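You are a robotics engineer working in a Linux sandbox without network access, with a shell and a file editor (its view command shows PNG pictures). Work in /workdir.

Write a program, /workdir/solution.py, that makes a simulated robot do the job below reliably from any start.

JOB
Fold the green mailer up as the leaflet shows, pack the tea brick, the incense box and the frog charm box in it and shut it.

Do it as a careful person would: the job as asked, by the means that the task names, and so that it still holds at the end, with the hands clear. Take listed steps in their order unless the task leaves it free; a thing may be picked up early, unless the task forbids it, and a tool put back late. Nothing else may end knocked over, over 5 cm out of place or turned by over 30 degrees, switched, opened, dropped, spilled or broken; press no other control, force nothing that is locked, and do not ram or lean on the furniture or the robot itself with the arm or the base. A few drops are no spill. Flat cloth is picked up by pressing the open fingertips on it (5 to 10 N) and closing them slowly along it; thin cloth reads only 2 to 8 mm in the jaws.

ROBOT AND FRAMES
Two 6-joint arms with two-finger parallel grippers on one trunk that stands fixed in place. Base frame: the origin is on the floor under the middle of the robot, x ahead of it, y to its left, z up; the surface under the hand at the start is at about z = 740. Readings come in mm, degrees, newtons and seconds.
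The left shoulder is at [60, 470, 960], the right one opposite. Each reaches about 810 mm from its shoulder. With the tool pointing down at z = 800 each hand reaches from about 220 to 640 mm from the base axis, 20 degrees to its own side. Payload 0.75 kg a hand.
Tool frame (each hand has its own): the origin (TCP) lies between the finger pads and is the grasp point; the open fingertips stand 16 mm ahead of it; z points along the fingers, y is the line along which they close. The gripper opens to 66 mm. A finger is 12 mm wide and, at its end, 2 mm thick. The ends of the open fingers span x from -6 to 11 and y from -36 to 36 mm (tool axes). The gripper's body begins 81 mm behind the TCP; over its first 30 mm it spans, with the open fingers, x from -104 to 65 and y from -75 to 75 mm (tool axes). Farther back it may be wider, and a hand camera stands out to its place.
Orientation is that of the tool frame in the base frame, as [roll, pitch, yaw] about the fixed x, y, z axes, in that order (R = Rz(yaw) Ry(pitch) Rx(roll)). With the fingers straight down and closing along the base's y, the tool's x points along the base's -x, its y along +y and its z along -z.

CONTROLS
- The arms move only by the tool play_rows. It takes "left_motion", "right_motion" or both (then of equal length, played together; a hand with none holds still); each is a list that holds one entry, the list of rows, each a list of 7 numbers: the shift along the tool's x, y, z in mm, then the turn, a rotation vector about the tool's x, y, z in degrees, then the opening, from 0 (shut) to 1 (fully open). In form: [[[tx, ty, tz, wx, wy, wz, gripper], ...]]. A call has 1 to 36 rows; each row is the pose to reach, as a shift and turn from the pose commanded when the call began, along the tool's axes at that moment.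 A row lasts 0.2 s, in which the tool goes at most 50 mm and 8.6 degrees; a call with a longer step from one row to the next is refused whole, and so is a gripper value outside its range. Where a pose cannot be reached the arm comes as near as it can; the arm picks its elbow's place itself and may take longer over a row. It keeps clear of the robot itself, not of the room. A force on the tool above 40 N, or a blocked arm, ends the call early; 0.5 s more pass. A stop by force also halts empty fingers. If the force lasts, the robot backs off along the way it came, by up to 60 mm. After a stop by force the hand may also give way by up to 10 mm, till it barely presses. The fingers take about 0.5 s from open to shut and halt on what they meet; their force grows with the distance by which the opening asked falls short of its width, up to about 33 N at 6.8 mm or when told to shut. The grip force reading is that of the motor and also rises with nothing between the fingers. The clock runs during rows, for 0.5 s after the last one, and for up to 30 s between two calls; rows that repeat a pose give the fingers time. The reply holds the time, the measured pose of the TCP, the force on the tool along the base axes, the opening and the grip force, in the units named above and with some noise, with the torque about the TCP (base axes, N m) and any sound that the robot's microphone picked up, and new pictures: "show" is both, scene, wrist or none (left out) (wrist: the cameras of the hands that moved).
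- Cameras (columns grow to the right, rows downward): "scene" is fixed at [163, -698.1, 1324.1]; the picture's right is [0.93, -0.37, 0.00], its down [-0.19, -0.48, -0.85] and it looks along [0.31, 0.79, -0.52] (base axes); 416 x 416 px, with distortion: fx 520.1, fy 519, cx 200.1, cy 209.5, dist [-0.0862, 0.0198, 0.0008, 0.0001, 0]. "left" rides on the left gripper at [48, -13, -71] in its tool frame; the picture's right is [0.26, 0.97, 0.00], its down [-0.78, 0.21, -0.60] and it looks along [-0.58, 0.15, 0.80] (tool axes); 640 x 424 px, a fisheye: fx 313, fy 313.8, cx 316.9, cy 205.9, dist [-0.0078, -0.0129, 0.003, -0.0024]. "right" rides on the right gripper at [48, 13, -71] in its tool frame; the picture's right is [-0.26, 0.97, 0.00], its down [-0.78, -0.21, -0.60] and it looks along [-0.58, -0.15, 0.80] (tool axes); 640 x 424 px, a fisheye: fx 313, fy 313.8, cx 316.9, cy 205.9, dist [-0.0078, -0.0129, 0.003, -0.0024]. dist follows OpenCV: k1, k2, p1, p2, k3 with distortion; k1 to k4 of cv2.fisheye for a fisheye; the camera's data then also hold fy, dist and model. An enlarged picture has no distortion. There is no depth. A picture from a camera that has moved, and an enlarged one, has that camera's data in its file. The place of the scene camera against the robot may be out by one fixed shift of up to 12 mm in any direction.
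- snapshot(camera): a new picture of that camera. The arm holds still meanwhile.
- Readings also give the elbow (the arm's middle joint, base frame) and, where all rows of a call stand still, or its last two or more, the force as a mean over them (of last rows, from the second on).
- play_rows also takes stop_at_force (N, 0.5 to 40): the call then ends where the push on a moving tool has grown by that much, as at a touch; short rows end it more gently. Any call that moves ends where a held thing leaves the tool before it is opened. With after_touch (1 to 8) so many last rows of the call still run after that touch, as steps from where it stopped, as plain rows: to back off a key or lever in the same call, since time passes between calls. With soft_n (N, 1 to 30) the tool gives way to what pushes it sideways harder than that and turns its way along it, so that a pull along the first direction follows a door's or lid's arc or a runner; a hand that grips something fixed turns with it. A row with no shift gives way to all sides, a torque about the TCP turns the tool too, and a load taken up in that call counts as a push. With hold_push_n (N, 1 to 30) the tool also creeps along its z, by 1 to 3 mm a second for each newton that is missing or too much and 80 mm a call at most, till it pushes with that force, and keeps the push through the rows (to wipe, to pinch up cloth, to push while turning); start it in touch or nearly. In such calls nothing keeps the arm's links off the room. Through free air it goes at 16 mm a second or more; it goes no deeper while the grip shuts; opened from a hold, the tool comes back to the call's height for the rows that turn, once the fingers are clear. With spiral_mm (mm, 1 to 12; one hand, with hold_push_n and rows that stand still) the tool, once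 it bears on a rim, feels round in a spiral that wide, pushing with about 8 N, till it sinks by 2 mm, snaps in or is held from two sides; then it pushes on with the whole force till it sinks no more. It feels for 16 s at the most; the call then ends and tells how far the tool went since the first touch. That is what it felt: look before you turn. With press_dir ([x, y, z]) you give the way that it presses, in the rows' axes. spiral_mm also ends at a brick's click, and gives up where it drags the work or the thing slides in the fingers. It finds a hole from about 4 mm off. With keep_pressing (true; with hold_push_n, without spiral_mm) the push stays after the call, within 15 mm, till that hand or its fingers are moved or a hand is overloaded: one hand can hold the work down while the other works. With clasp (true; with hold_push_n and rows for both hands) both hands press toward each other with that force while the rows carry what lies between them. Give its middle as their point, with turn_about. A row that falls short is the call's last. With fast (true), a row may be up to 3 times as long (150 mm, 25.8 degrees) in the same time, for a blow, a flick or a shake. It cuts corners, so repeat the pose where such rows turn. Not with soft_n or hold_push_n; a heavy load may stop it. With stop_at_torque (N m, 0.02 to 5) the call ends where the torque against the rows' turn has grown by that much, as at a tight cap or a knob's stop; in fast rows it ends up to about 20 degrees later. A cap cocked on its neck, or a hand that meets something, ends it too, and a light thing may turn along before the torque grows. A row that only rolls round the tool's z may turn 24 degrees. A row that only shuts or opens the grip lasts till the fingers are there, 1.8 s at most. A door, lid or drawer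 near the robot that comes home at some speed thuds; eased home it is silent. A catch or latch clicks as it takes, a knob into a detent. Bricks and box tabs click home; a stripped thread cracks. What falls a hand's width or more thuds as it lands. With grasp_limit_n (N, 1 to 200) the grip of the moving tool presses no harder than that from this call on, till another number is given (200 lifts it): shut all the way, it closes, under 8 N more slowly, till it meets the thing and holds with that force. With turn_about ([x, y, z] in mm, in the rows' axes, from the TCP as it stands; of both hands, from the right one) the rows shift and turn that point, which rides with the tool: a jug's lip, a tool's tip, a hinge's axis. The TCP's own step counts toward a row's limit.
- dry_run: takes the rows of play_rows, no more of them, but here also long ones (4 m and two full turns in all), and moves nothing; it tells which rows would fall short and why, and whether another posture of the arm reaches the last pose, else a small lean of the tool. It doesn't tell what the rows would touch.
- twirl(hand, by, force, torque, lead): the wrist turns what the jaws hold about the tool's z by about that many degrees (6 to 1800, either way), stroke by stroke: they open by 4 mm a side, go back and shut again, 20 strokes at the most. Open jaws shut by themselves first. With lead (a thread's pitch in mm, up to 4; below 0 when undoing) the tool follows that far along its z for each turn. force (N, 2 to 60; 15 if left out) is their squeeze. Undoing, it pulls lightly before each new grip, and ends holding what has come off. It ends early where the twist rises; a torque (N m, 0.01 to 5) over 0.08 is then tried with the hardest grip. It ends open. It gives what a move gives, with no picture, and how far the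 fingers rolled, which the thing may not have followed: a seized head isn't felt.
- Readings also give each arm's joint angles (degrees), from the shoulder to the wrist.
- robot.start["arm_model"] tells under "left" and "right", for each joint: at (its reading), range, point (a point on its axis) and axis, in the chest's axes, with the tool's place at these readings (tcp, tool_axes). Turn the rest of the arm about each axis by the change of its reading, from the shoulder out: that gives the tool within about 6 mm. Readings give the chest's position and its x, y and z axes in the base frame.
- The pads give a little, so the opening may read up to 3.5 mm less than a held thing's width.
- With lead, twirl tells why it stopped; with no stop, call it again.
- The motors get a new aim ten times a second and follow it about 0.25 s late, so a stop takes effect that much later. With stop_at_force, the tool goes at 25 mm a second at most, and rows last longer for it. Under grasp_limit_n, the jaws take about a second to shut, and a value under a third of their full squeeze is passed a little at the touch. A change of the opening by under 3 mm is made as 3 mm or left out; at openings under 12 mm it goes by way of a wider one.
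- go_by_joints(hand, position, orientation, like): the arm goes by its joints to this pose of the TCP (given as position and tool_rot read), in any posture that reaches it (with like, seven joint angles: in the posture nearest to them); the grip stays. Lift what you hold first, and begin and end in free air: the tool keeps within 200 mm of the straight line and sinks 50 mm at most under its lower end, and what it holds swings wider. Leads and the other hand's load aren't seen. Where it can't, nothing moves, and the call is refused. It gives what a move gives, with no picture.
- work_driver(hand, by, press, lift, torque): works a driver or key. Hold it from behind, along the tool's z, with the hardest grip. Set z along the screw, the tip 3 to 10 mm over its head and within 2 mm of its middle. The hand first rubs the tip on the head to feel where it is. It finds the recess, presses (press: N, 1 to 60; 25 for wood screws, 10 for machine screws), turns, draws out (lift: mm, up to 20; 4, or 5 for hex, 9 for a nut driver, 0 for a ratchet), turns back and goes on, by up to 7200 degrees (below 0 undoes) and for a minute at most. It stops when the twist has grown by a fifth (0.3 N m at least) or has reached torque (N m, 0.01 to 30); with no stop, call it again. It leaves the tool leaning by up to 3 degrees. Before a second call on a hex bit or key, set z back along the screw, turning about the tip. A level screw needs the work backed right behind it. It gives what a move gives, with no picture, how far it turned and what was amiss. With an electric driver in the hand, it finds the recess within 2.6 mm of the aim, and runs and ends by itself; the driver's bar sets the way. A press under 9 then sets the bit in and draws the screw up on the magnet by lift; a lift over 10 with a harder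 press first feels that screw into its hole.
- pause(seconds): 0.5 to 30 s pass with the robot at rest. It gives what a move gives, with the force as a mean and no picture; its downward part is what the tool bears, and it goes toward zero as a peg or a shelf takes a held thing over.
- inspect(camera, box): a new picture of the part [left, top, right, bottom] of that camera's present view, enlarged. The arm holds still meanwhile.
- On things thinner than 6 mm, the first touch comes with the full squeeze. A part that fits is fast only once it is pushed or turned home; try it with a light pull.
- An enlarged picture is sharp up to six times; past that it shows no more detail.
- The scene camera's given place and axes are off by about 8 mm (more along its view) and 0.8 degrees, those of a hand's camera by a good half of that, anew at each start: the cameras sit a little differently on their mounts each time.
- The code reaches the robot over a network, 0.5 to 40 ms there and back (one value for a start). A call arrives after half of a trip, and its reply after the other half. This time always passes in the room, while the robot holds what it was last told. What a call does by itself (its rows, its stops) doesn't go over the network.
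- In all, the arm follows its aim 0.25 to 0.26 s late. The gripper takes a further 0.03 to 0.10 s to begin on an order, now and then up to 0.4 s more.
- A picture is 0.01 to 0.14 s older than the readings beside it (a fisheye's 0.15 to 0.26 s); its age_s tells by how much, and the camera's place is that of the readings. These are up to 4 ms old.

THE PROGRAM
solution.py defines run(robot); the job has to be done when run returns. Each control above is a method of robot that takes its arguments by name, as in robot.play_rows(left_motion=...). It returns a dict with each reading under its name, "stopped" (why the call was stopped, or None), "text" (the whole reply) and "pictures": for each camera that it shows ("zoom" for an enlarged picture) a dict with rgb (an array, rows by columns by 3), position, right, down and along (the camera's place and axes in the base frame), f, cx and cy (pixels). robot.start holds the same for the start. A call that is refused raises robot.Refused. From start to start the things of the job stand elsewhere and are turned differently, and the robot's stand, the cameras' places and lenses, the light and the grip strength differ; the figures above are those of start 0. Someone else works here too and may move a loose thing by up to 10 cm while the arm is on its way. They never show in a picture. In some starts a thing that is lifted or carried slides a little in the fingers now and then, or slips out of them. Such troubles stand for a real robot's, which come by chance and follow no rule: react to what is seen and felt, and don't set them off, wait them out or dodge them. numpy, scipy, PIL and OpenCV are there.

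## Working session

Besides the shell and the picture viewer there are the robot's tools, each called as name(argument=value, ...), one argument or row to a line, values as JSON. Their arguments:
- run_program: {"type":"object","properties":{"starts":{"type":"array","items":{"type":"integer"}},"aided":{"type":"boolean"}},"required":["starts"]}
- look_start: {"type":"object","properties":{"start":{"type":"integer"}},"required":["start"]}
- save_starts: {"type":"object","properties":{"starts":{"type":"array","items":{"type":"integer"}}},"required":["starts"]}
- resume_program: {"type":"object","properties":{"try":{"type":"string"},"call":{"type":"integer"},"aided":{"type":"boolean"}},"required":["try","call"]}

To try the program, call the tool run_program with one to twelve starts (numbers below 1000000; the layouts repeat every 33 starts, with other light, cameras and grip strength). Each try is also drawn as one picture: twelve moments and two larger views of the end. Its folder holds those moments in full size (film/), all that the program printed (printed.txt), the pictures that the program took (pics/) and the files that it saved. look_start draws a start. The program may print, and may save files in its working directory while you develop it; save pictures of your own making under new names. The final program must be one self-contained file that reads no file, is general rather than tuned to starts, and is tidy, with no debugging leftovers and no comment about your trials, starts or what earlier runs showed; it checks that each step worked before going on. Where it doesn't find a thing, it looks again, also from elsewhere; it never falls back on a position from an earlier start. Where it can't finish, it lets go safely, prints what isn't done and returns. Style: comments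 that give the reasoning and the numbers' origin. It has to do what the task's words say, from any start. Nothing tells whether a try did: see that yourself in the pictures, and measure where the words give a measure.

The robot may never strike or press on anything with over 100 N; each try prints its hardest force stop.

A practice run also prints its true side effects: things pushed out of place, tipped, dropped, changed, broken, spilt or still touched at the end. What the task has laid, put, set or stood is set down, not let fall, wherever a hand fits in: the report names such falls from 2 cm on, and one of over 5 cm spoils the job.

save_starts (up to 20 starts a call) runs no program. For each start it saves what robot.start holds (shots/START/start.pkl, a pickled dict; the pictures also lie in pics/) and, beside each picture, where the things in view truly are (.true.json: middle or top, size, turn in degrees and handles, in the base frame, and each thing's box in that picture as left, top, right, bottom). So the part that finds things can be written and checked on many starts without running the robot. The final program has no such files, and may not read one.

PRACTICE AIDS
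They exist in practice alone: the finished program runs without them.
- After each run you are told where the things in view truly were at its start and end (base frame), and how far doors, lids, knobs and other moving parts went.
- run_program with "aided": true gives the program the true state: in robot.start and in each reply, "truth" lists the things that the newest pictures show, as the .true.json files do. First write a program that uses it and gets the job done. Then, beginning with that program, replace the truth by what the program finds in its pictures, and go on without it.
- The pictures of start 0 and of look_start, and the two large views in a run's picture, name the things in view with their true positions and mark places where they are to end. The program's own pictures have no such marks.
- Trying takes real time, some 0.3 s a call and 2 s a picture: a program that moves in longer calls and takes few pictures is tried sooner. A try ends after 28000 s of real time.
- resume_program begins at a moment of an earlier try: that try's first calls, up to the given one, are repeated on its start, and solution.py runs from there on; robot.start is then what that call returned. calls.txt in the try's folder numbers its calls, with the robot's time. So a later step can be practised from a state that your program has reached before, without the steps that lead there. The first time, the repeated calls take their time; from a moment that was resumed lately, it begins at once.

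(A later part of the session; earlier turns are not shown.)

```bash
cd /workdir/src; cat a_math.py b_arm.py c_card.py
```

```text
import copy
import itertools
import re

import cv2
import numpy as np
from scipy.optimize import least_squares
from scipy.spatial import KDTree
from scipy.spatial.transform import Rotation

# Units are mm, degrees and newtons throughout.
X, Y, UP = np.eye(3)
NONE = np.zeros(3)
TABLE, TABLE_EDGE = 740.0, 250  # the height of its top, and an x beyond which there is sure to be table


class Trouble(Exception):
    """A step did not work; the text says what is amiss."""


def vec(*numbers):
    return np.array(numbers, float)


def sin(angle):
    return np.sin(np.radians(angle))


def cos(angle):
    return np.cos(np.radians(angle))


def atan2(y, x):
    return np.degrees(np.arctan2(y, x))


def wrap(angle):
    return (angle + 180) % 360 - 180


def norm(v):
    return float(np.linalg.norm(v))


def turn(vector):
    return Rotation.from_rotvec(np.radians(vector)).as_matrix()


def turn_of(matrix):
    return np.degrees(Rotation.from_matrix(matrix).as_rotvec())


def ry(angle):
    c, s = cos(angle), sin(angle)
    return np.array([[c, 0, s], [0, 1, 0], [-s, 0, c]])


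def rz(angle):
    c, s = cos(angle), sin(angle)
    return np.array([[c, -s, 0], [s, c, 0], [0, 0, 1]])


def upright(yaw, lean_x=0, lean_y=0):
    """A tool that points down with its camera looking toward `yaw` (it closes across that way),
    then leant so that the wrist goes toward +x and +y by the given angles."""
    return turn([-lean_y, lean_x, 0]) @ rz(yaw) @ ry(180)


def steps(first, last, most):
    """Values after `first` up to `last`, at most `most` apart."""
    return np.linspace(first, last, int(np.ceil(abs(last - first) / most - 1e-9)) + 1)[1:]


# ---------------------------------------------------------------------------------------------------------------
# Arms and hands

# The hand in its tool frame, measured in the cameras' pictures. A finger tapers: for each z, its least and
# greatest x and its thickness. The blocks are the finger rail, the motor, the two cameras and the wrist.
TIP = vec(3.5, 0, 16)
FINGER = np.array([(-72, -23, 24, 31), (-62, -23, 24, 31), (-50, -31, 32, 27), (-41, -27, 28, 26), (-29, -22, 21, 23),
                   (-14, -14.5, 16, 16.5), (4, -6, 11, 8), (10, -2.5, 8, 4.5), (16, .5, 6.5, 1.5)])
BLOCKS = np.array([[(-30, -79, -98), (30, 79, -72)], [(-42, -36, -135), (35, 36, -72)],
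                   [(35, -24, -92), (63, 24, -70)], [(-118, -23, -130), (-75, 23, -97)],
                   [(-85, -20, -136), (-40, 20, -110)], [(-30, -30, -230), (30, 30, -135)]], float)
# The trunk's deck overhangs the near edge of the table: how far it juts out, and its lower and upper side.
DECK = (175, 815, 855)


def block_points(low, high, spacing=12):
    axes = [np.linspace(a, b, int((b - a) / spacing) + 2) for a, b in zip(low, high)]
    points = np.stack(np.meshgrid(*axes, indexing='ij'), -1).reshape(-1, 3)
    return points[((points == low) | (points == high)).any(1)]


BODY_POINTS = np.vstack([block_points(*block) for block in BLOCKS])
FINGER_POINTS = np.array([(x, y, z) for z, a, b, t in FINGER for x in np.linspace(a, b, 4) for y in (0, t / 2, t)])


def hand_points(tcp, axes, grip):
    finger = FINGER_POINTS + 33 * grip * Y
    return np.vstack([finger, finger * [1, -1, 1], BODY_POINTS]) @ axes.T + tcp


def hand_distance(tcp, axes, grip, points):
    """How near the given points come to a hand; 0 where one is inside it, and 50 at most."""
    local = (points - tcp) @ axes
    local = local[(np.abs(local + (28, 0, 107)) < (140, 130, 173)).all(1)]
    if not len(local):
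        return 50.0
    outside = np.maximum(np.abs(local - BLOCKS.mean(1)[:, None]) - np.diff(BLOCKS, axis=1) / 2, 0)
    body = np.sqrt(np.einsum('bpk,bpk->bp', outside, outside).min())
    x, y, z = local[:, 0], np.abs(local[:, 1]) - 33 * grip, local[:, 2]
    low, high, thick = (np.interp(z, FINGER[:, 0], FINGER[:, k]) for k in (1, 2, 3))
    gaps = np.c_[.9 * np.maximum(low - x, x - high), np.maximum(-y, .9 * (y - thick)), np.maximum(z - 16, -72 - z)]
    return min(body, np.linalg.norm(np.maximum(gaps, 0), axis=1).min(), 50.0)


def deck_distance(points):
    front, low, high = DECK
    above = np.maximum(points[:, 2] - high, low - points[:, 2])
    return np.hypot(np.maximum(points[:, 0] - front, 0), np.maximum(above, 0)).min()


def leaflet_distance(points):
    """The leaflet leans back by 30 degrees behind the work, so the hands keep on this side of such a plane."""
    return ((580 - points[:, 0]) * cos(30) + (points[:, 2] - TABLE) * sin(30)).min()


def clutter_distance(points):
    """Other people's things stand at the table's two ends, up to 130 mm high."""
    return np.maximum(330 - np.abs(points[:, 1]), points[:, 2] - TABLE - 130).min()


class Arm:
    """One arm: its kinematics, its calibration and what it was last told."""

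    REAL = [0, 1, 3, 4, 5, 6]  # the third of the seven joints listed is fixed

    def __init__(self, start, name):
        model = start['arm_model'][name]
        points = np.array(model['point'])[self.REAL]
        self.name, self.sign = name, 1 if name == 'left' else -1
        self.limits = np.array(model['range'])[self.REAL]
        self.shoulder = points[1] + np.round(start['chest position'])
        upper = points[2] - points[1]
        self.upper, self.fore = norm(upper), norm(points[4] - points[2])
        self.reach = norm(model['tcp'] - points[4])
        self.kink = atan2(norm(upper[:2]), upper[2]) - model['at'][1]
        # What the readings are off by: six joint zeros, the arm's foot, the camera's place and its turn.
        self.errors = np.zeros(15)
        self.read(start)
        self.goal, self.sent = self.q.copy(), self.q.copy()
        self.grip, self.push = self.gap / 66, NONE
        self.load = None  # the item that it carries
        # For the posture from which it watches the mailer: what its camera is still off by, and where it sees
        # green that is not the mailer's.
        self.watch_error, self.other_green = np.zeros(6), None

    def chain(self, q):
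        """TCP, tool axes, and a point and the axis of each joint."""
        waist = rz(-self.sign * q[0])
        forearm = waist @ ry(q[1] + q[2])
        rolled = forearm @ rz(-self.sign * q[3])
        tool = rolled @ ry(q[4]) @ rz(-self.sign * q[5])
        elbow = self.shoulder + self.upper * waist @ vec(sin(q[1] + self.kink), 0, cos(q[1] + self.kink))
        wrist = elbow + self.fore * forearm[:, 2]
        points = np.array([self.shoulder, self.shoulder, elbow, wrist, wrist, wrist])
        axes = np.array([-self.sign * UP, waist[:, 1], waist[:, 1], -self.sign * forearm[:, 2], rolled[:, 1],
                         -self.sign * tool[:, 2]])
        return wrist + self.reach * tool[:, 2], tool, points, axes

    def jacobian(self, q):
        tcp, _, points, axes = self.chain(q)
        return np.vstack([np.radians(np.cross(axes, tcp - points).T), axes.T])

    def read(self, reply):
        """Take the readings over. The pose is given more finely than the joints, so it refines them."""
        if self.name + '_position' not in reply:
            return
        q = np.array(reply[self.name + '_joint angles'])[self.REAL]
        tcp, tool = self.chain(q)[:2]
        seen = Rotation.from_euler('xyz', reply[self.name + '_tool_rot'], degrees=True).as_matrix()
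        miss = np.r_[reply[self.name + '_position'] - tcp, turn_of(seen @ tool.T)]
        weight = vec(10, 10, 10, 20, 20, 20)
        system = np.vstack([self.jacobian(q) * weight[:, None], 30 * np.eye(6)])
        self.q = q + np.linalg.lstsq(system, np.r_[miss * weight, np.zeros(6)], rcond=None)[0]
        self.gap = reply[self.name + '_finger_gap']
        self.force = np.array(reply[self.name + '_wrist_force'])

    def pose(self, q, errors=None):
        """Where the TCP and its axes truly are when the joints read q."""
        errors = self.errors if errors is None else errors
        tcp, tool = self.chain(q + errors[:6])[:2]
        return tcp + errors[6:9], tool

    def postures(self, tcp, tool):
        """The joint readings that give this true pose: none, or the wrist bent either way."""
        to_wrist = tcp - self.errors[6:9] - self.reach * tool[:, 2] - self.shoulder
        span, bearing = norm(to_wrist), atan2(to_wrist[1], to_wrist[0])
        if span > self.upper + self.fore - 2 or span < 100:
            return []
        slope = atan2(norm(to_wrist[:2]), to_wrist[2])
        upper = slope - np.degrees(np.arccos((self.upper ** 2 + span ** 2 - self.fore ** 2) / (2 * self.upper * span)))
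        fore = slope + np.degrees(np.arccos((self.fore ** 2 + span ** 2 - self.upper ** 2) / (2 * self.fore * span)))
        rest = (rz(bearing) @ ry(fore)).T @ tool
        roll, bend = atan2(rest[1, 2], rest[0, 2]), atan2(norm(rest[:2, 2]), rest[2, 2])
        spin = atan2(rest[2, 1], -rest[2, 0])
        found = [vec(-self.sign * bearing, upper - self.kink, fore - upper + self.kink, -self.sign * wrap(roll + half),
                     way * bend, -self.sign * wrap(spin + half)) - self.errors[:6] for half, way in ((0, 1), (180, -1))]
        return [q for q in found if self.margin(q) > 1]

    def margin(self, q):
        return min((q - self.limits[:, 0]).min(), (self.limits[:, 1] - q).min())

    def ease(self, q):
        """Degrees to spare before a joint's stop, or the stretched elbow or wrist, where control gets poor."""
        return min(self.margin(q) + 15, abs(q[4]), q[2] - self.kink)

    def command(self, q, heading):
        """The joints to ask for so that the soft arm is at q and exerts self.push, its joints going the ways `heading`.

        Sag, friction band and stiffness (N m per degree) are fitted to the gap between commands and readings.
        """
        tcp, _, points, axes = self.chain(q)
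        at_wrist, at_tcp = (-(np.cross(p - points, UP) * axes).sum(1) for p in (points[4], tcp))
        sag = vec(0, -1.22 * at_wrist[1] / 400, -.33 * at_wrist[2] / 250, -.0023 * at_tcp[3], -.001 * at_tcp[4], 0)
        band = vec(.18, 1.05 * at_wrist[1] / 400, .4 * at_wrist[2] / 250, .15, .25, .15)
        torque = np.cross(axes, tcp - points) @ self.push / 1000
        # Under load the friction is less sure, so a lead that would take from the push is left out.
        heading = np.where(heading * torque < -.3, 0, heading)
        return q + sag + band * heading + torque / vec(2.6, 3.8, 6.2, 1.1, 2.2, .5)

    def camera(self, picture, q, errors=None):
        """A picture of the hand's camera, with the camera put where it truly was."""
        errors = self.errors if errors is None else errors
        (read_at, read_axes), (at, axes) = self.chain(q)[:2], self.pose(q, errors)
        change = axes @ turn(errors[12:]) @ read_axes.T
        place = at + axes @ (read_axes.T @ (picture['position'] - read_at) + errors[9:12])
        return dict(picture, position=place, **{k: change @ picture[k] for k in ('right', 'down', 'along')})


# ---------------------------------------------------------------------------------------------------------------
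# The mailer
#
# Its frame has the origin on the table under the middle of the base, x toward the lid and y to the left. The
# die-cut was measured in enlarged pictures of the flat blank. The card is 3 mm thick and hinges about its middle.

CARD = 3.0
WALL, LID, TUCK, TUCK_END = 50.5, 117.6, 215.0, 277.7  # creases and end along x
EAR, WING, SIDE, TOP, INNER, INNER_END = 84.9, 77.1, 88.3, 155.2, 162.1, 228.1  # and along y
SIDE_CREASES = [('side', 1), ('top', 1), ('inner', 1)]
# Where the mailer is worked on (x, y, yaw): aslant while it is flat and long, then square before the robot.
SLANT_PLACES, SQUARE_PLACE = [(350, -8, 45), (350, 8, -45)], (396, 0, 0)
BASE_POINTS = [(6, -40), (6, -20), (0, -40), (0, -20), (0, -55)]
FAR_RIM = [(10, -85, 70), (-10, -85, 70), (-25, -85, 70)]


def both(half):
    return half + [(x, -y) for x, y in half[::-1]]


def mirrored(outline, x=1, y=1):
    return [(a * x, b * y) for a, b in outline][::x * y]


def die_cut():
    """For each panel: the one it hangs on, the way from that to it, its crease's distance that way, its outline."""
    ear = [(116, EAR), (114.6, 106.7), (99.8, 132.1), (58, 132.1), (54.1, 128.2), (53.8, EAR)]
    wing = [(210.2, WING), (189.2, 135.8), (162, 135.8), (138.9, 115.7), (126.6, 99.5), (121.3, 85.1), (120.3, WING)]
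    panels = {
        'base': (None, X, 0, both([(WALL, SIDE), (-WALL, SIDE)])),
        'front': ('base', -X, WALL, both([(-WALL, 86), (-117.8, 86), (-117.8, 10.8), (-110, 7.7), (-107, 2)])),
        'back': ('base', X, WALL, both([(LID, 86), (WALL, 86)])),
        'lid': ('back', X, LID, both([(TUCK, 78.1), (LID, 78.1)])),
        'tuck': ('lid', X, TUCK, both([(TUCK_END, 51.1), (274.6, 61.4), (266.3, 69.6), (255.8, 72.8), (TUCK, 72.8)]))}
    for s in (1, -1):
        panels['front ear', s] = ('front', s * Y, EAR, mirrored(ear, -1, s))
        panels['back ear', s] = ('back', s * Y, EAR, mirrored(ear, 1, s))
        panels['wing', s] = ('lid', s * Y, WING, mirrored(wing, 1, s))
        panels['side', s] = ('base', s * Y, SIDE, mirrored([(52, SIDE), (52, TOP), (-52, TOP), (-52, SIDE)], 1, s))
        panels['top', s] = (('side', s), s * Y, TOP, mirrored([(48, TOP), (48, INNER), (-48, INNER), (-48, TOP)], 1, s))
        panels['inner', s] = (('top', s), s * Y, INNER, mirrored(
            [(48, INNER), (45, INNER_END), (9, INNER_END), (8, 231.2), (-8, 231.2), (-9, INNER_END), (-45, INNER_END),
             (-48, INNER)], 1, s))
    return {name: (parent, way, crease, np.c_[outline, np.full(len(outline), CARD / 2)])
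            for name, (parent, way, crease, outline) in panels.items()}


def fill(outline, spacing=7):
    """Points over a flat panel and along its edges."""
    low, high = outline.min(0), outline.max(0)
    contour = outline[:, :2].astype(np.float32)
    inside = [(x, y, CARD / 2) for x in np.arange(low[0], high[0], spacing) for y in np.arange(low[1], high[1], spacing)
              if cv2.pointPolygonTest(contour, (x, y), False) > 0]
    edges = [np.linspace(a, b, int(norm(b - a) / spacing) + 2) for a, b in zip(outline, np.roll(outline, -1, 0))]
    return np.vstack([np.reshape(inside, (-1, 3))] + edges)


PANELS = die_cut()
PANEL_POINTS = {name: fill(panel[3]) for name, panel in PANELS.items()}
CREASES = list(PANELS)[1:]  # each is named after the panel that it carries
FURTHER_CREASES = {'back': ['lid'], 'lid': ['tuck'], **{('side', s): [('top', s), ('inner', s)] for s in (1, -1)},
                   **{('top', s): [('inner', s)] for s in (1, -1)}}  # the parallel ones that each carries


def fold_range(name):
    """The angles that a crease can take."""
    return {'front': (-1, 165), 'back': (-1, 165), 'lid': (-30, 100), 'side': (-1, 92), 'top': (-6, 115), 'inner': (-6, 125)}.get(
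        name if isinstance(name, str) else name[0], (-35, 175))


def folded(folds, axes=np.eye(3), shift=NONE):
    """For each panel the turn and shift that take it from the flat blank to its place."""
    placed = {None: (axes, shift)}
    for name, (parent, way, crease, _) in PANELS.items():
        axes, shift = placed[parent]
        hinge, fold = way * crease + UP * CARD / 2, turn(np.cross(way, UP) * folds.get(name, 0))
        placed[name] = axes @ fold, shift + axes @ (hinge - fold @ hinge)
    return placed


def set_after(angle):
    """Where a crease comes to rest after being bent this far: it keeps a good half, beyond the first 10 degrees."""
    return .57 * max(angle - 10, 0)


class Flap:
    """Creases that are bent together, and the point of a panel's cut edge by which they are worked."""

    def __init__(self, creases, panel, edge):
        self.creases, self.panel, self.edge = creases, panel, edge
        self.way = PANELS[panel][1]

    def along(self, angle):
        """The way from the crease to the edge, when the flap is bent by `angle`."""
        return self.way * cos(angle) + UP * sin(angle)

    def tool(self, stance, lean):
        """A hand that leans the flap's way. The stance tells how far it looks, and leans, to the left of that."""
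        look, aside = stance
        return turn(np.cross(UP, self.way) * lean) @ rz(atan2(self.way[1], self.way[0])) @ upright(look, 0, aside)


class Mailer:
    """Where the mailer lies and how far each crease is folded."""

    def __init__(self, x, y, yaw, folds=()):
        self.x, self.y, self.yaw = x, y, yaw
        self.folds = {**dict.fromkeys(PANELS, 0.0), **dict(folds)}

    @property
    def origin(self):
        return vec(self.x, self.y, TABLE)

    def changed(self, changes):
        """A copy with other values for 'x', 'y', 'yaw' or folds."""
        place = [changes.get(k, getattr(self, k)) for k in ('x', 'y', 'yaw')]
        return Mailer(*place, {name: changes.get(name, fold) for name, fold in self.folds.items()})

    def value(self, key):
        return self.folds[key] if key in self.folds else getattr(self, key)

    def placements(self):
        return folded(self.folds, rz(self.yaw), self.origin)

    def cloud(self, without=()):
        placed = self.placements()
        return np.vstack([points @ placed[name][0].T + placed[name][1] for name, points in PANEL_POINTS.items()
                          if name not in without] + [np.zeros((0, 3))])


ASIDE = (0, 12, -12, 24, -24)
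STANCES = list(itertools.product((90, -90), ASIDE))  # in which the jaws close across a flap's edge
FRONT_FLAP = Flap(['front'], 'front', (-117.8, 45))
TUCK_FLAP = Flap(['tuck'], 'tuck', (TUCK_END, 20))
INNER_FLAP = Flap(SIDE_CREASES[1:], ('inner', 1), (22, INNER_END))


class Item:
    """One of the three small boxes. Its yaw is that of its long side; the jaws close across that."""

    def __init__(self, name, size, text, hues):
        self.name, self.size, self.text, self.hues = name, vec(*size), text, hues
        self.at, self.yaw = None, 0.  # the middle of its underside, in the base frame

    def cloud(self):
        half = self.size * (.5, .5, 0)
        return block_points(-half, self.size - half, 8) @ rz(self.yaw).T + self.at

    def looks(self, x, y):
        """For each of its hues: how much of it there is at these points of its top, and where that counts. Each box
        bears the same frog's head, scaled to its width, over a line of text."""
        length, width, _ = self.size
        u, v, inset = np.abs(x) / width, y / width, np.minimum(length / 2 - np.abs(x), width / 2 - np.abs(y))
        eye = np.hypot(u - .142, v - .27)
        ink = ((np.hypot(u / .277, (v - .107) / .18) < 1) | (eye < .092)) & (eye > .045)
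        ink = ink + .5 * (np.abs(x) < self.text[0] / 2) * (np.abs(y + .278 * width) < self.text[1] / 2)
        return {hue: look for hue, look in zip(self.hues, (((inset > 0) - ink, inset > -6), (ink, inset > 2))) if hue}


# Name, size, the length and height of the text on top, and the hues of box and print that stand out from the table.
ITEMS = [('tea brick', (75, 46, 17), (61, 6.4), (None, 'red')), ('incense box', (70, 36, 16), (48, 8), ('purple', None)),
         ('frog charm box', (48, 44, 17), (40, 4.2), ('yellow', 'green'))]
```

```bash
cd /workdir/src; cat e_move.py f_job.py
```

```text
# ---------------------------------------------------------------------------------------------------------------
# Moving the hands

class Pose:
    """A hand's pose in the mailer's frame: the point midway between the fingertips, the tool's axes, the opening
    (0 to 1) and the force that the hand is to exert."""

    def __init__(self, at, axes, grip=0., push=NONE):
        self.at, self.axes, self.grip, self.push = np.array(at, float), axes, grip, np.array(push, float)

    def moved(self, step=NONE, **changes):
        return Pose(**{**vars(self), 'at': self.at + step, **changes})

    def turned(self, point, vector):
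        spin = turn(vector)
        return Pose(point + spin @ (self.at - point), spin @ self.axes, self.grip, self.push)


def finger_at(point, axes, toward, grip=1., push=NONE):
    """The pose that puts the end of one finger's pad at `point`: the finger that the other lies `toward` from."""
    return Pose(point + axes[:, 1] * np.sign(axes[:, 1] @ toward) * 33 * grip, axes, grip, push)


def through(pose_for, *keys):
    """Poses for numbers that go from key to key, by 6 at the most at a time."""
    keys = np.array(keys, float)
    between = [a + k * (b - a) for a, b in zip(keys, keys[1:]) for k in steps(0, 1, 6 / max(*np.abs(b - a), 6))]
    return [pose_for(*numbers) for numbers in (keys[0], *between)]


class Hands:
    """Moves the two hands. Poses are written for the left hand and side; face(-1) mirrors them for the right."""

    PARK = vec(5, -25, 125, 0, 75, 0)  # joints: folded up high over the arm's own side
    PACE = vec(2.2, 2.2, 1.6, .9, 1, .8) / 6  # rows per degree of each joint: about 25 mm a row at the hand

    def __init__(self, robot):
        self.robot = robot
        self.arms = {1: Arm(robot.start, 'left'), -1: Arm(robot.start, 'right')}
        self.mailer, self.things, self.locked = None, {}, set()  # locked: the sides whose tabs have clicked
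        self.earlier = []  # the other shapes and places that the mailer may have kept since the last look
        self.creases = list(CREASES)  # those that can still move
        self.packed = []
        self.station = None  # where the mailer is to lie for the step at hand
        self.stirred = True  # whether a hand has moved since the last look
        self.items = [Item(*item) for item in ITEMS]
        self.face(1)

    def face(self, side):
        self.side, self.mirror = side, np.diag([1., side, 1.])
        self.own, self.other = self.arms[side], self.arms[-side]

    def call(self, control, **arguments):
        reply = getattr(self.robot, control)(**arguments)
        for arm in self.arms.values():
            arm.read(reply)
        if re.search('heard:.*click', reply['text']):
            self.locked.add(self.side)
        self.stirred |= control != 'snapshot'
        return reply

    def photo(self, arm):
        picture = developed(self.call('snapshot', camera=arm.name)['pictures'][arm.name])
        return arm, arm.q.copy(), picture

    @property
    def frame(self):
        return rz(self.mailer.yaw) @ self.mirror

    def to_base(self, pose):
        axes = self.frame @ pose.axes @ self.mirror
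        return self.mailer.origin + self.frame @ pose.at - axes @ TIP, axes

    def pose_of(self, arm, q):
        tcp, axes = arm.pose(q)
        return Pose(self.frame.T @ (tcp + axes @ TIP - self.mailer.origin), self.frame.T @ axes @ self.mirror,
                    arm.grip, self.frame.T @ arm.push)

    def where(self, arm):
        return self.pose_of(arm, arm.q)

    def aim(self, arm):
        return self.pose_of(arm, arm.goal)

    def by_joints(self, arm, q):
        tcp, axes = arm.chain(q)[:2]
        self.call('go_by_joints', hand=arm.name, position=tcp.tolist(), like=np.insert(q, 2, 0).tolist(),
                  orientation=Rotation.from_matrix(axes).as_euler('xyz', degrees=True).tolist())
        arm.sent = q

    def anchor(self, arm, q=None):
        """Rows count from the pose last commanded, which is unknown at first and after a stop. A move by joints
        makes it known: to the command q, or else to where the arm stands."""
        if q is None:
            arm.goal, arm.push = arm.q.copy(), NONE
        try:
            self.by_joints(arm, arm.command(arm.q, 0) if q is None else q)
        except self.robot.Refused:
            arm.sent = arm.command(arm.q, 0)

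    def track(self, arm, poses, speed=15, spin=5, q=None):
        """Rows (joints, opening, force) along straight lines through the poses, from the arm's goal or from q."""
        last, q = (self.aim(arm), arm.goal) if q is None else (poses[0], q)
        rows = []
        for pose in poses:
            change = turn_of(last.axes.T @ pose.axes)
            for k in steps(0, 1, 1 / max(1, norm(pose.at - last.at) / speed, norm(change) / spin)):
                between = Pose(last.at + k * (pose.at - last.at), last.axes @ turn(k * change))
                nearby = [p for p in arm.postures(*self.to_base(between)) if np.abs(p - q).max() < 45]
                if not nearby:
                    raise Trouble(f'the {arm.name} hand cannot reach {between.at.round()}')
                q = nearby[0]
                rows.append((q, last.grip + k * (pose.grip - last.grip),
                             self.frame @ (last.push + k * (pose.push - last.push))))
            last = pose
        return rows

    def play(self, tracks, slips=True, **options):
        """Plays rows for one or both arms ({arm: rows}), after checking that the hands miss each other."""
        count = max(map(len, tracks.values())) + 3  # the last rows let the arms settle
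        tracks = {arm: rows + rows[-1:] * (count - len(rows)) for arm, rows in tracks.items()}
        for k in range(count - 3):
            states = [tracks[arm][k] if arm in tracks else (arm.goal, arm.grip) for arm in self.arms.values()]
            left, right = [(*arm.pose(state[0]), state[1]) for arm, state in zip(self.arms.values(), states)]
            if hand_distance(*left, hand_points(*right)) < 3:
                raise Trouble('the hands would meet')
        commands = {}
        for arm, rows in tracks.items():
            commands[arm], since, heading, still = [(arm.sent, arm.grip)], arm.goal.copy(), np.zeros(6), 0
            for q, grip, arm.push in rows:
                # Friction opposes the way that each joint goes. At rest it fades, and a lead kept up against it
                # would turn into some 10 N on whatever the hand touches.
                still = still + 1 if np.allclose(q, arm.goal, atol=1e-3) else 0
                went = np.abs(q - since) > .05
                heading[went], since[went], arm.goal = np.sign(q - since)[went], q[went], q
                heading *= still < 2
                commands[arm].append((arm.command(q, heading), grip))
        # A row may go 50 mm and 8.6 degrees; longer ones are split, for both arms alike.
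        rows = {arm: [] for arm in tracks}
        for k in range(count):
            ends = [(*arm.chain(c[k][0])[:2], *arm.chain(c[k + 1][0])[:2]) for arm, c in commands.items()]
            parts = max(1, *(max(norm(b - a) / 45, norm(turn_of(m.T @ n)) / 8) for a, m, b, n in ends))
            for arm, c in commands.items():
                rows[arm] += [(c[k][0] + s * (c[k + 1][0] - c[k][0]), c[k + 1][1]) for s in steps(0, 1, 1 / parts)]
        first, count = 0, len(rows[arm])
        while first < count:
            motions = {}
            for arm in rows:
                start, axes = arm.chain(arm.sent)[:2]
                motion = []
                for arm.sent, arm.grip in rows[arm][first:first + 36]:
                    tcp, tool = arm.chain(arm.sent)[:2]
                    motion.append(np.r_[axes.T @ (tcp - start), turn_of(axes.T @ tool), np.clip(arm.grip, 0, 1)].tolist())
                motions[arm.name + '_motion'] = [motion]
            try:
                reply = self.call('play_rows', **motions, **options)
            except self.robot.Refused as refusal:
                reply = {'stopped': str(refusal), 'text': ''}
            slipped = re.search(r'row (\d+).*held thing left', reply['text'])
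            first += int(slipped[1]) if slipped else 36
            if slipped and slips:
                # Card that gives way between the fingers counts as a lost grasp, which slackens both arms.
                first = min(first, count - 1)
                for arm in sorted(self.arms.values(), key=lambda arm: arm in rows):
                    self.anchor(arm, rows[arm][first - 1][0] if arm in rows else arm.sent)
            elif reply['stopped'] or 'short' in reply['text']:
                for arm in self.arms.values():
                    self.anchor(arm)
                    arm.grip = 0 if arm.load else arm.gap / 66
                raise Trouble(f'a move was cut short: {reply["stopped"] or "out of reach"}')

    def go(self, arm, *poses, speed=15, spin=5, **options):
        self.play({arm: self.track(arm, poses, speed, spin)}, **options)

    def go_both(self, own, other, speed=15, spin=5):
        self.play({arm: self.track(arm, poses, speed, spin) for arm, poses in ((self.own, own), (self.other, other))})

    def obstacles(self, arm, without=()):
        """Points on all that the arm has to miss: the mailer, the other things and the other arm."""
        other = self.arms[-arm.sign]
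        elbow, wrist = other.chain(other.goal)[2][2:4]
        clouds = [hand_points(*other.pose(other.goal), other.grip), *self.things.values()]
        clouds += [np.linspace(elbow, wrist, 15) + 30 * way for way in (X, -X, UP, -UP)]
        return np.vstack(clouds + ([self.mailer.cloud(without)] if self.mailer else []))

    def room(self, arm, q, grip, cloud):
        """The hand's distance from the nearest obstacle, from the table and from what surrounds the work."""
        tcp, axes = arm.pose(q)
        points = hand_points(tcp, axes, grip)
        return min(hand_distance(tcp, axes, grip, cloud), deck_distance(points) - 8, points[:, 2].min() - TABLE,
                   leaflet_distance(points) + 15, clutter_distance(points) + 15)

    def route(self, arm, goal, grips):
        """Joints, a row apart, that lead to the goal through free air. Two trees of ways are grown from the two ends
        toward random postures till they meet; then corners are cut. Only near a tight end may the way be tight."""
        cloud, ends, dice = self.obstacles(arm), (arm.goal, goal), np.random.default_rng(0)
        rooms = [self.room(arm, end, grip, cloud) for end, grip in zip(ends, grips)]

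        def rows_apart(a, b):
            return np.abs((b - a) * self.PACE).max(-1)

        def leg(a, b):
            """The part of the straight way that is free, and whether that is all of it."""
            way = [a + k * (b - a) for k in steps(0, 1, 1 / max(rows_apart(a, b), 1))]
            for k, q in enumerate(way):
                spans = [rows_apart(q, end) for end in ends]
                need = min(25, *(room - .3 * min(abs(room), 25) + 2.5 * max(span - 1, 0) for room, span in zip(rooms, spans)))
                grip = grips[np.argmin(spans)] if min(spans) < 3 else max(grips)
                if arm.margin(q) < 1 or q[2] - arm.kink < 15 or self.room(arm, q, grip, cloud) < need:
                    return way[:k], False
            return way, True

        def grow(tree, target):
            way = tree[np.argmin(rows_apart(np.array([way[-1] for way in tree]), target))]
            more, whole = leg(way[-1], target)
            tree += [way + more[:k + 1] for k in range(len(more))]
            return way + more, whole

        trees = [[[end]] for end in ends]
        for k in range(600):
            near = (ends[k % 2], self.PARK)[k % 6 > 3]
            first, _ = grow(trees[k % 2], near + dice.normal(size=6) * (k > 1) * dice.uniform(1, 12) / self.PACE)
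            second, met = grow(trees[1 - k % 2], first[-1])
            if met:
                rest, way = (first + second[-2::-1])[::1 - 2 * (k % 2)], [arm.goal]
                while len(rest) > 1:
                    cuts = ((n, *leg(rest[0], rest[n])) for n in range(len(rest) - 1, 1, -2))
                    n, more, _ = next((cut for cut in cuts if cut[2]), (1, rest[1:2], True))
                    way, rest = way + more, rest[n:]
                return way[1:]
        raise Trouble(f'no free way for the {arm.name} hand')

    def swing(self, arm, q, grip):
        """Goes to the joints q through free air."""
        if np.allclose(arm.goal, q) and arm.grip == grip:
            return
        way, jump = self.route(arm, q, (arm.grip, grip)), False
        grips = np.interp(range(len(way)), (min(2, len(way) / 2 - 2), max(len(way) - 4, len(way) / 2 - 1)), (arm.grip, grip))
        # Rows cannot take the wrist through its stretched posture, so those parts are done by joints.
        for stretched, part in itertools.groupby(zip(way, grips, [NONE] * len(way)), key=lambda row: abs(row[0][4]) < 15):
            part = list(part)
            if jump:
                self.by_joints(arm, part[0][0])
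                arm.goal = part[0][0]
            if not stretched:
                self.play({arm: part})
            jump = stretched

    def rehearse(self, arm, poses):
        """The best posture for a stroke: degrees to spare along it, and its rows."""
        best = (0, None)
        for q in arm.postures(*self.to_base(poses[0])):
            try:
                rows = self.track(arm, poses, 25, 10, q)
            except Trouble:
                continue
            best = max(best, (min(arm.ease(row[0]) for row in rows), rows), key=lambda option: option[0])
        return best

    def approach(self, arm, poses):
        """Goes to the first of the poses, in the posture that suits the whole stroke."""
        ease, rows = self.rehearse(arm, poses)
        if ease < 15:
            raise Trouble(f'the {arm.name} hand cannot make its stroke')
        self.swing(arm, rows[0][0], poses[0].grip)

    def park(self, arm):
        self.swing(arm, self.PARK, arm.grip)

    def sweep(self, arm, poses):
        """Points on all that the hand passes through in a stroke."""
        rows = self.rehearse(arm, poses)[1]
        if not rows:
            raise Trouble(f'the {arm.name} hand cannot make its stroke')
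        points = np.vstack([hand_points(*arm.pose(q), grip) for q, grip, _ in rows])
        return points[np.unique(np.floor(points / 11), axis=0, return_index=True)[1]]

    def free_poses(self, arm, points, hand, card):
        """Poses of the shut hand on any of the points, the best first: easy, upright, and well clear of the clouds
        of the other hand (the robot itself refuses to come within some 20 mm) and of the card."""
        options = []
        for yaw, lean, way in itertools.product(range(0, 360, 30), (0, 12, 24, 34, 42), range(0, 360, 30)):
            axes = upright(yaw, lean * cos(way), lean * sin(way))
            for rank, point in enumerate(points if lean or not way else []):
                pose = Pose(vec(*point, CARD)[:3], axes)
                at = self.to_base(pose)
                ease = max(map(arm.ease, arm.postures(*at)), default=0)
                body = BODY_POINTS @ at[1].T + at[0]
                if min(ease, deck_distance(body), leaflet_distance(body) + 20, body[:, 2].min() - TABLE) < 22:
                    continue
                room = min(hand_distance(*at, 0, card), 16)
                room = min(room, hand_distance(*at, 0, hand) - 14) if room > 1 else 0
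                if room > 1 and hand_distance(*at, 0, hand) > 19:
                    options.append((room + .2 * min(ease, 40) - .1 * lean - 2 * rank, pose))
        return [pose for _, pose in sorted(options, key=lambda option: -option[0])]

# ---------------------------------------------------------------------------------------------------------------
# The job

class Job(Hands):
    # Joints from which a hand sees the blank. They differ as much as they can, so that the views tell the
    # errors of the arm's joints apart from those of the camera's mount.
    SURVEY = [(45, 5, 100, 0, 65, -20), (69, 39, 59, -36, 85, -112), (39, 54, 42, 9, 90, -144), (26, 30, 98, 51, 77, -43),
              (28, 1, 142, 70, 54, -42), (38, 21, 128, 149, 30, 75), (74, 45, 58, -13, 85, 76), (60, 5, 95, 0, 75, 40)]
    # From here a hand sees the whole mailer past its open fingers, and is out of the other's way.
    WATCH = (14, 5, 120, 66, 67, 18)
    # From these it sees its own half of the table.
    SEARCH = [(42, -26, 120, -4, 51, 129), (30, 17, 74, 6, 101, 11), (23, 20, 47, 34, 90, 120)]

    def survey(self):
        """Looks at the flat blank from many postures, which places it and calibrates both arms against it."""
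        for arm in self.arms.values():
            self.anchor(arm)
        self.park(self.arms[-1])
        for _ in range(3):
            views = []
            for arm in self.arms.values():
                for q in self.SURVEY + [self.SEARCH[0], self.WATCH]:
                    self.swing(arm, vec(*q), 1)
                    views.append(self.photo(arm))
                self.park(arm)
            mailer, _ = search_blank([arm.camera(picture, q) for arm, q, picture in views])
            mailer, agreeing = fit_arms(views, mailer)
            if agreeing >= 6:
                self.mailer = mailer
                return self.learn_watch(views[len(self.SURVEY) + 1::len(views) // 2])
        raise Trouble('the flat mailer was not found')

    def learn_watch(self, views):
        """The calibration leaves up to 3 mm in any one posture. For the one used most, that is taken out too."""
        for arm, q, picture in views:
            picture = arm.camera(picture, q)
            change = fit_camera(picture, self.mailer, (10, 5, 3, 3))
            arm.watch_error = np.zeros(6) if change is None else change
            arm.other_green = Sight(shifted(picture, arm.watch_error), self.mailer).other_green()
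```

```bash
cd /workdir/src; cat h_shut.py i_pack.py
```

```text
    # -- The lid

    def fold_tuck(self, top):
        """Pinches the tuck flap from the side and rolls it over. A mere push would bend the lid's crease instead."""
        arm, first, rest = self.own, self.fold('tuck'), set_after(top)

        def stroke(look, slant):
            def at(angle, grip=0.):
                pose = Pose((TUCK + 33, 46, CARD / 2), rz(-slant) @ upright(look, 0, 90), grip)
                return self.riding('tuck', pose, {'tuck': angle})
            enter, leave = at(first, .5), at(rest, .5)
            return ([enter.moved(-55 * enter.axes[:, 2]), enter, at(first), at(first)], [at(a) for a in steps(first, top, 5)],
                    [*(at(a) for a in steps(top, rest, 8)), leave, leave, leave.moved(-55 * leave.axes[:, 2])])
        strokes = {(look, 0, slant): stroke(look, slant) for look in (0, 180) for slant in (10, 20, 30)}
        enter, roll, leave = self.ranked(arm, strokes, ['tuck'])[0]
        tuck = [self.shaped({'tuck': a}).cloud([name for name in PANELS if name != 'tuck']) for a in (60, 90, top)]
        self.hold_front(np.vstack([self.sweep(arm, enter + roll + leave), *tuck]), 22, 18)
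        self.approach(arm, enter + roll + leave)
        self.go(arm, *enter, speed=10)
        self.peek('pinched')
        self.go(arm, *roll)
        self.peek('rolled')
        self.go(arm, *leave, speed=10)
        self.expect({'tuck': rest})
        self.let_go(self.other)

    def fold_wing(self, top):
        """One finger takes the wing round till it nearly lies on the lid, while the other backs the lid."""
        arm, wing = self.own, ('wing', 1)
        first = self.fold(wing) - 15

        def stroke(look, lean):
            poses = []
            for angle in [first, *steps(first, top, 6)]:
                point = self.spot(wing, vec(LID + 52, WING + np.interp(angle, (40, 120), (46, 36)), -.5), {wing: angle})
                behind = self.spot('lid', vec(LID + 52, 0, -np.interp(angle, (90, 130), (12, .5))))[0]
                axes = rz(np.interp(angle, (0, 80), (-25, 0))) @ upright(look, 0, lean)
                poses.append(finger_at(point, axes, X, np.clip((behind - point[0]) / 66, 0, 1)))
            leave = poses[:-int((top - 65) / 6):-2]
            return [poses[0].moved(-50 * poses[0].axes[:, 2]), *poses], leave + [leave[-1].moved(vec(0, 45, 30))]
        strokes = {(look, 0, lean): stroke(look, lean) for look in (90, -90) for lean in (50, 60, 70)}
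        push, leave = self.prepare(strokes, FAR_RIM[1:], without=['lid', wing], force=16)
        self.go(arm, *push, speed=10)
        self.peek('wing')
        self.go(arm, *leave)
        self.expect({wing: set_after(top)})
        self.let_go(self.other)

    def shut(self):
        """One finger bends the tuck flap in while the other pushes the lid down."""
        arm, lid, first = self.own, self.fold('lid'), self.fold('tuck') - 15

        def stroke(look, aside, y):
            def wedge(lid, tuck):
                shape, lean = {'lid': lid, 'tuck': tuck}, np.interp(lid, (0, 50, 72), (0, -18, -25))
                point = self.spot('tuck', vec(TUCK + np.interp(lid, (50, 72), (34, 22)), y, -.5), shape)
                normal, on_lid = self.placed('lid', shape)[0][:, 2], self.spot('lid', vec(TUCK, y, -.5), shape)
                gap = (on_lid - point) @ normal / (ry(lean)[:, 0] @ normal) + np.interp(tuck, (60, 100), (15, 0))
                push = -UP * np.interp(tuck, (first + 15, first + 40), (0, 2.5))
                return finger_at(point, ry(lean) @ upright(look, 0, aside), X, np.clip(gap / 66, 0, 1), push)
            poses = [wedge(lid, tuck) for tuck in [first, *steps(first, 118, 6)]]
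            poses += [wedge(angle, np.interp(angle, (50, 72), (118, 106))) for angle in steps(lid, 72, 3)]
            last = poses[-1]
            on_lid = self.placed('lid', {'lid': 72})
            point = on_lid[0].T @ (last.at + last.axes[:, 1] * np.sign(last.axes[0, 1]) * 33 * last.grip - on_lid[1])
            press = [finger_at(self.spot('lid', point, {'lid': angle}), ry(np.interp(angle, (72, 78), (-25, 3))) @ upright(look, 0, aside),
                               -X, np.interp(angle, (72, 75, 80), (last.grip, last.grip + .05, 1)), -5 * UP) for angle in steps(72, 90, 1.5)]
            return [poses[0].moved(-50 * poses[0].axes[:, 2]), *poses], press
        strokes = {(look, 0, aside, y): stroke(look, aside, y) for look in (90, -90) for aside in (10, 20, 30) for y in (-30, -10)}
        carry, press = self.prepare(strokes, FAR_RIM, [{'lid': a, 'tuck': 115} for a in (30, 60, 90)], ['lid', 'tuck', 'front'])
        self.go(arm, *carry[:-8], speed=10)
        self.peek('carried')
        self.go(arm, *carry[-8:], speed=10)
        self.peek('entered')
        self.go(arm, *press, speed=8)
        self.peek('down')
        for force in (12, 20):
            self.go(arm, *[press[-1].moved(push=-force * UP)] * 2)
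        self.peek('pressed')
        self.expect({'lid': 90, 'tuck': 90})
        self.hands_off()

    # -- The three small boxes

    LEAN = 13  # of the hand in the mailer: its camera then misses the lid, and its fingers the front wall, by 5 mm
    LEANS = (LEAN, 0, 26)  # on the open table

    def holding(self, at, yaw, lean=LEAN, grip=0.):
        """The hand on an item whose underside's middle is `at`. It holds it 4 mm behind the middle, 5 mm up."""
        return Pose(at + rz(yaw) @ vec(4, 0, 5), rz(yaw) @ upright(180, -lean), grip)

    def local(self, item):
        return self.frame.T @ (item.at - self.mailer.origin), item.yaw - self.mailer.yaw

    def carries(self, item, to, yaws, leans):
        """The best way to take the item to a place, at one of the yaws: room, arm, and poses from above the item
        to above the place. It is carried low, so that it cannot fall far."""
        at, yaw = self.local(item)
        cloud, best, low = self.standing([item.name]), (0, None, None), 24 * UP
        for arm, lean, first in itertools.product(self.arms.values(), leans, (yaw, yaw + 180)):
            grasp = self.holding(at, first, lean, (item.size[1] + 20) / 66)
            enter = [grasp.moved(80 * UP), grasp, grasp]
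            room = min(self.clearance(arm, enter, cloud), 30) - abs(lean - self.LEAN) / 6
            room += np.clip(clutter_distance(hand_points(*self.to_base(grasp), 1)) / 20, -4, 0)
            if room <= max(best[0], 13):
                continue
            for last, order in itertools.product(yaws, (1, 3, 1 / 3)):
                short = wrap(last - first)
                for spin in (short, short - 360 * np.sign(short)):
                    way = [self.holding(at + k * (to - at) + low, first + k ** order * spin, lean, item.size[1] / 66)
                           for k in np.linspace(0, 1, 13 + int(abs(spin) / 8))]
                    if room - abs(spin) / 90 > best[0]:
                        score = min(room, self.clearance(arm, enter + way, cloud)) - abs(spin) / 90
                        best = max(best, (score, arm, enter + way), key=lambda option: option[0])
        return best

    def drag(self, item):
        """Draws an item that lies too far off for a grip nearer, with a fingertip on its top."""
        at, _ = self.local(item)
        arm = self.arms[1 if item.at[1] > 0 else -1]
        cloud = np.vstack([self.mailer.cloud(), *(points for name, points in self.things.items() if name != item.name)])
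        around = KDTree(cloud[cloud[:, 2] < TABLE + 25, :2])

        def merit(step):
            room = min(around.query((item.cloud() + k * step)[:, :2])[0].min() for k in (.3, .65, 1))
            return 5 * min(room, 14) - norm((item.at + step - (450, 300 * arm.sign, TABLE)))
        step = self.frame.T @ max((length * rz(way)[:, 0] for way in range(90, 271, 15) for length in (35, 65)), key=merit)
        top, back = at + item.size[2] * UP, self.frame.T @ (arm.shoulder - item.at)

        def stroke(look, lean):
            pose = Pose(top, rz(atan2(back[1], back[0])) @ upright(look, lean))
            return [pose.moved(50 * UP), pose.moved(10 * UP), pose], [pose.moved(step), pose.moved(step + 50 * UP)]
        strokes = {(look, lean): stroke(look, lean) for look in range(0, 360, 45) for lean in (15, 25, 35, 45, 55)}
        down, away = self.ranked(arm, strokes, [item.name])[0]
        self.approach(arm, down + away)
        self.go(arm, down[1])
        self.go(arm, down[2], down[2].moved(push=-7 * UP), speed=2)
        self.go(arm, away[0].moved(push=-7 * UP + step / 35), speed=6)
        self.peek_arm(arm, 'dragged')
        self.lift_off(arm, 50 * UP)
        item.at = item.at + self.frame @ step
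        self.things[item.name] = item.cloud()
        self.find_items()

    def is_still_there(self, item, arm, within):
        """Whether the hand over the item sees it within so many mm, and 1.5 times as many degrees, of where it was."""
        at, yaw = item.at, item.yaw
        if not self.look_at(item, arm):
            self.find_items()
            return False
        return norm(item.at - at) < within and abs(wrap(2 * (item.yaw - yaw))) / 2 < 1.5 * within

    def pick(self, item, to, yaws, leans):
        """Takes the item up and carries it to just above a place; returns the arm that holds it."""
        for _ in range(9):
            room, arm, poses = self.carries(item, to, yaws, leans)
            self.report('carry', item.name, arm and arm.name, room)
            if room < 13:
                self.drag(item)
                continue
            self.stand_back(self.arms[-arm.sign])
            self.approach(arm, poses)
            grasp = poses[1]
            if self.is_still_there(item, arm, 2):
                self.go(arm, grasp.moved(20 * UP))
                if self.is_still_there(item, arm, 7):
                    break
        else:
            raise Trouble(f'the {item.name} cannot be gripped')
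        self.go(arm, grasp, speed=5)
        self.go(arm, *[grasp.moved(grip=0)] * 6, grasp_limit_n=8)
        self.peek_arm(arm, 'gripped')
        if abs(arm.gap - item.size[1]) > 6:
            raise Trouble(f'the {item.name} is not in the jaws')
        arm.load = item
        del self.things[item.name]
        self.go(arm, *(pose.moved(grip=0) for pose in poses[3:]), slips=False)
        self.peek_arm(arm, 'carried')
        return arm

    def release(self, arm, spare):
        """Opens the jaws by so many mm and goes up."""
        item, pose = arm.load, self.aim(arm).moved(grip=min((arm.gap + spare) / 66, 1))
        arm.load, heading = None, atan2(*(self.frame @ pose.axes[:, 1])[1::-1]) - 90
        item.at, item.yaw = self.mailer.origin + self.frame @ (pose.at * (1, 1, 0)) - 4 * rz(heading)[:, 0], heading
        self.go(arm, pose, pose, grasp_limit_n=200)
        self.go(arm, *(pose.moved(-height * pose.axes[:, 2]) for height in (20, 85)), speed=8)
        self.things[item.name] = item.cloud()

    def move(self, item, to, yaw):
        arm = self.pick(item, to, (yaw, yaw + 180), self.LEANS)
        self.go(arm, self.aim(arm).moved(-24 * UP), speed=4, slips=False)
        self.release(arm, 18)
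        self.is_still_there(item, arm, 0)

    def needed_room(self, slant):
        """Points of the table that the blank will pass over, or on which the fingers will work."""
        now, slant = vec(self.mailer.x, self.mailer.y, self.mailer.yaw), vec(*slant)
        square, shares = vec(*SQUARE_PLACE), np.linspace(0, 1, 9)
        clouds = [Mailer(*now + k * (slant - now)).cloud() for k in shares]
        clouds += [Mailer(*slant + k * (square - slant), {'back': 90}).cloud() for k in shares]
        clouds.append(block_points(vec(-145, -50, 0), vec(305, 50, 1)) @ rz(slant[2]).T + (*slant[:2], TABLE))
        clouds.append(block_points(vec(-60, -370, 0), vec(40, 370, 1)) + (*square[:2], TABLE))
        cloud = np.vstack(clouds)
        return KDTree(cloud[cloud[:, 2] < TABLE + 25, :2])

    def is_in_the_way(self, item, needed):
        return needed.query(item.cloud()[:, :2])[0].min() < 9

    def free_places(self, item, needed):
        """Places (point, yaw) on the item's side of the work where it is out of the way, the best first."""
        others = KDTree(np.vstack([points for name, points in self.things.items() if name != item.name])[:, :2])
        moved, options = copy.copy(item), []
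        for x, y, moved.yaw in itertools.product(range(290, 571, 10), range(-320, 341, 10), range(0, 180, 45)):
            # Behind the left end of the work stands a tall cover, which the hand has to miss.
            if y * item.at[1] > 0 and abs(y) > 150 and (x < 420 or -320 < y < 260):
                moved.at = vec(x, y, TABLE)
                points = moved.cloud()[:, :2]
                room = min(needed.query(points)[0].min(), others.query(points)[0].min() - 10,
                           points[:, 0].min() - TABLE_EDGE + 8, 610 - points[:, 0].max(), 28)
                if room > 13:
                    options.append((room - norm(moved.at - item.at) / 40, moved.at, moved.yaw))
        return [option[1:] for option in sorted(options, key=lambda option: -option[0])]

    def set_aside(self, item, needed):
        self.hands_off()
        self.face(1)
        for at, yaw in self.free_places(item, needed)[:60:6]:
            to, yaw = self.frame.T @ (at - self.mailer.origin), yaw - self.mailer.yaw
            if self.carries(item, to, (yaw, yaw + 180), self.LEANS)[0] > 13:
                self.report('aside', item.name, at, yaw + self.mailer.yaw)
                return self.move(item, to, yaw)
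        self.drag(item)

    def put_in(self, item, y, height):
        """Sets the item down in the mailer, its long side along x. The fingers are 27 mm thick at the rim, so near a
        side wall the hand leans away from that, and the item comes down on its inner edge."""
        self.hands_off()
        self.face(1)
        side, end = np.sign(item.at[1]), np.sign(y) * (abs(y) > 25)
        beside = vec(-15, 270 * side, 0)
        if self.carries(item, beside, [0], [self.LEAN])[0] < 16:
            self.report('aside', 'regrip', item.name)
            self.move(item, beside, 0)  # to be gripped anew, the way that the mailer takes it
        arm = self.pick(item, beside, [0], [self.LEAN])
        self.locate()
        at, tilt = vec(4, y, CARD + height), 19 * end * X
        place, up = self.holding(at, 0).turned(at - end * item.size[1] / 2 * Y, tilt), turn(tilt) @ vec(-.07, 0, 1)
        above = place.moved((84 - at[2]) / up[2] * up)
        self.go(arm, self.holding(vec(-15, 170 * side, 40), 0), self.holding(vec(-15, 150 * side, 84), 0),
                above.moved(-5 * X), above, slips=False)
        self.peek_arm(arm, 'over')
        self.go(arm, place.moved(22 * up), speed=10, slips=False)
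        self.go(arm, place, speed=4)
        self.peek_arm(arm, 'down')
        self.release(arm, 6 if end else 3.5)
        if not self.look_inside(item, CARD + height * (height > 10)):
            self.find_items()
        self.peek_arm(arm, 'left')
```

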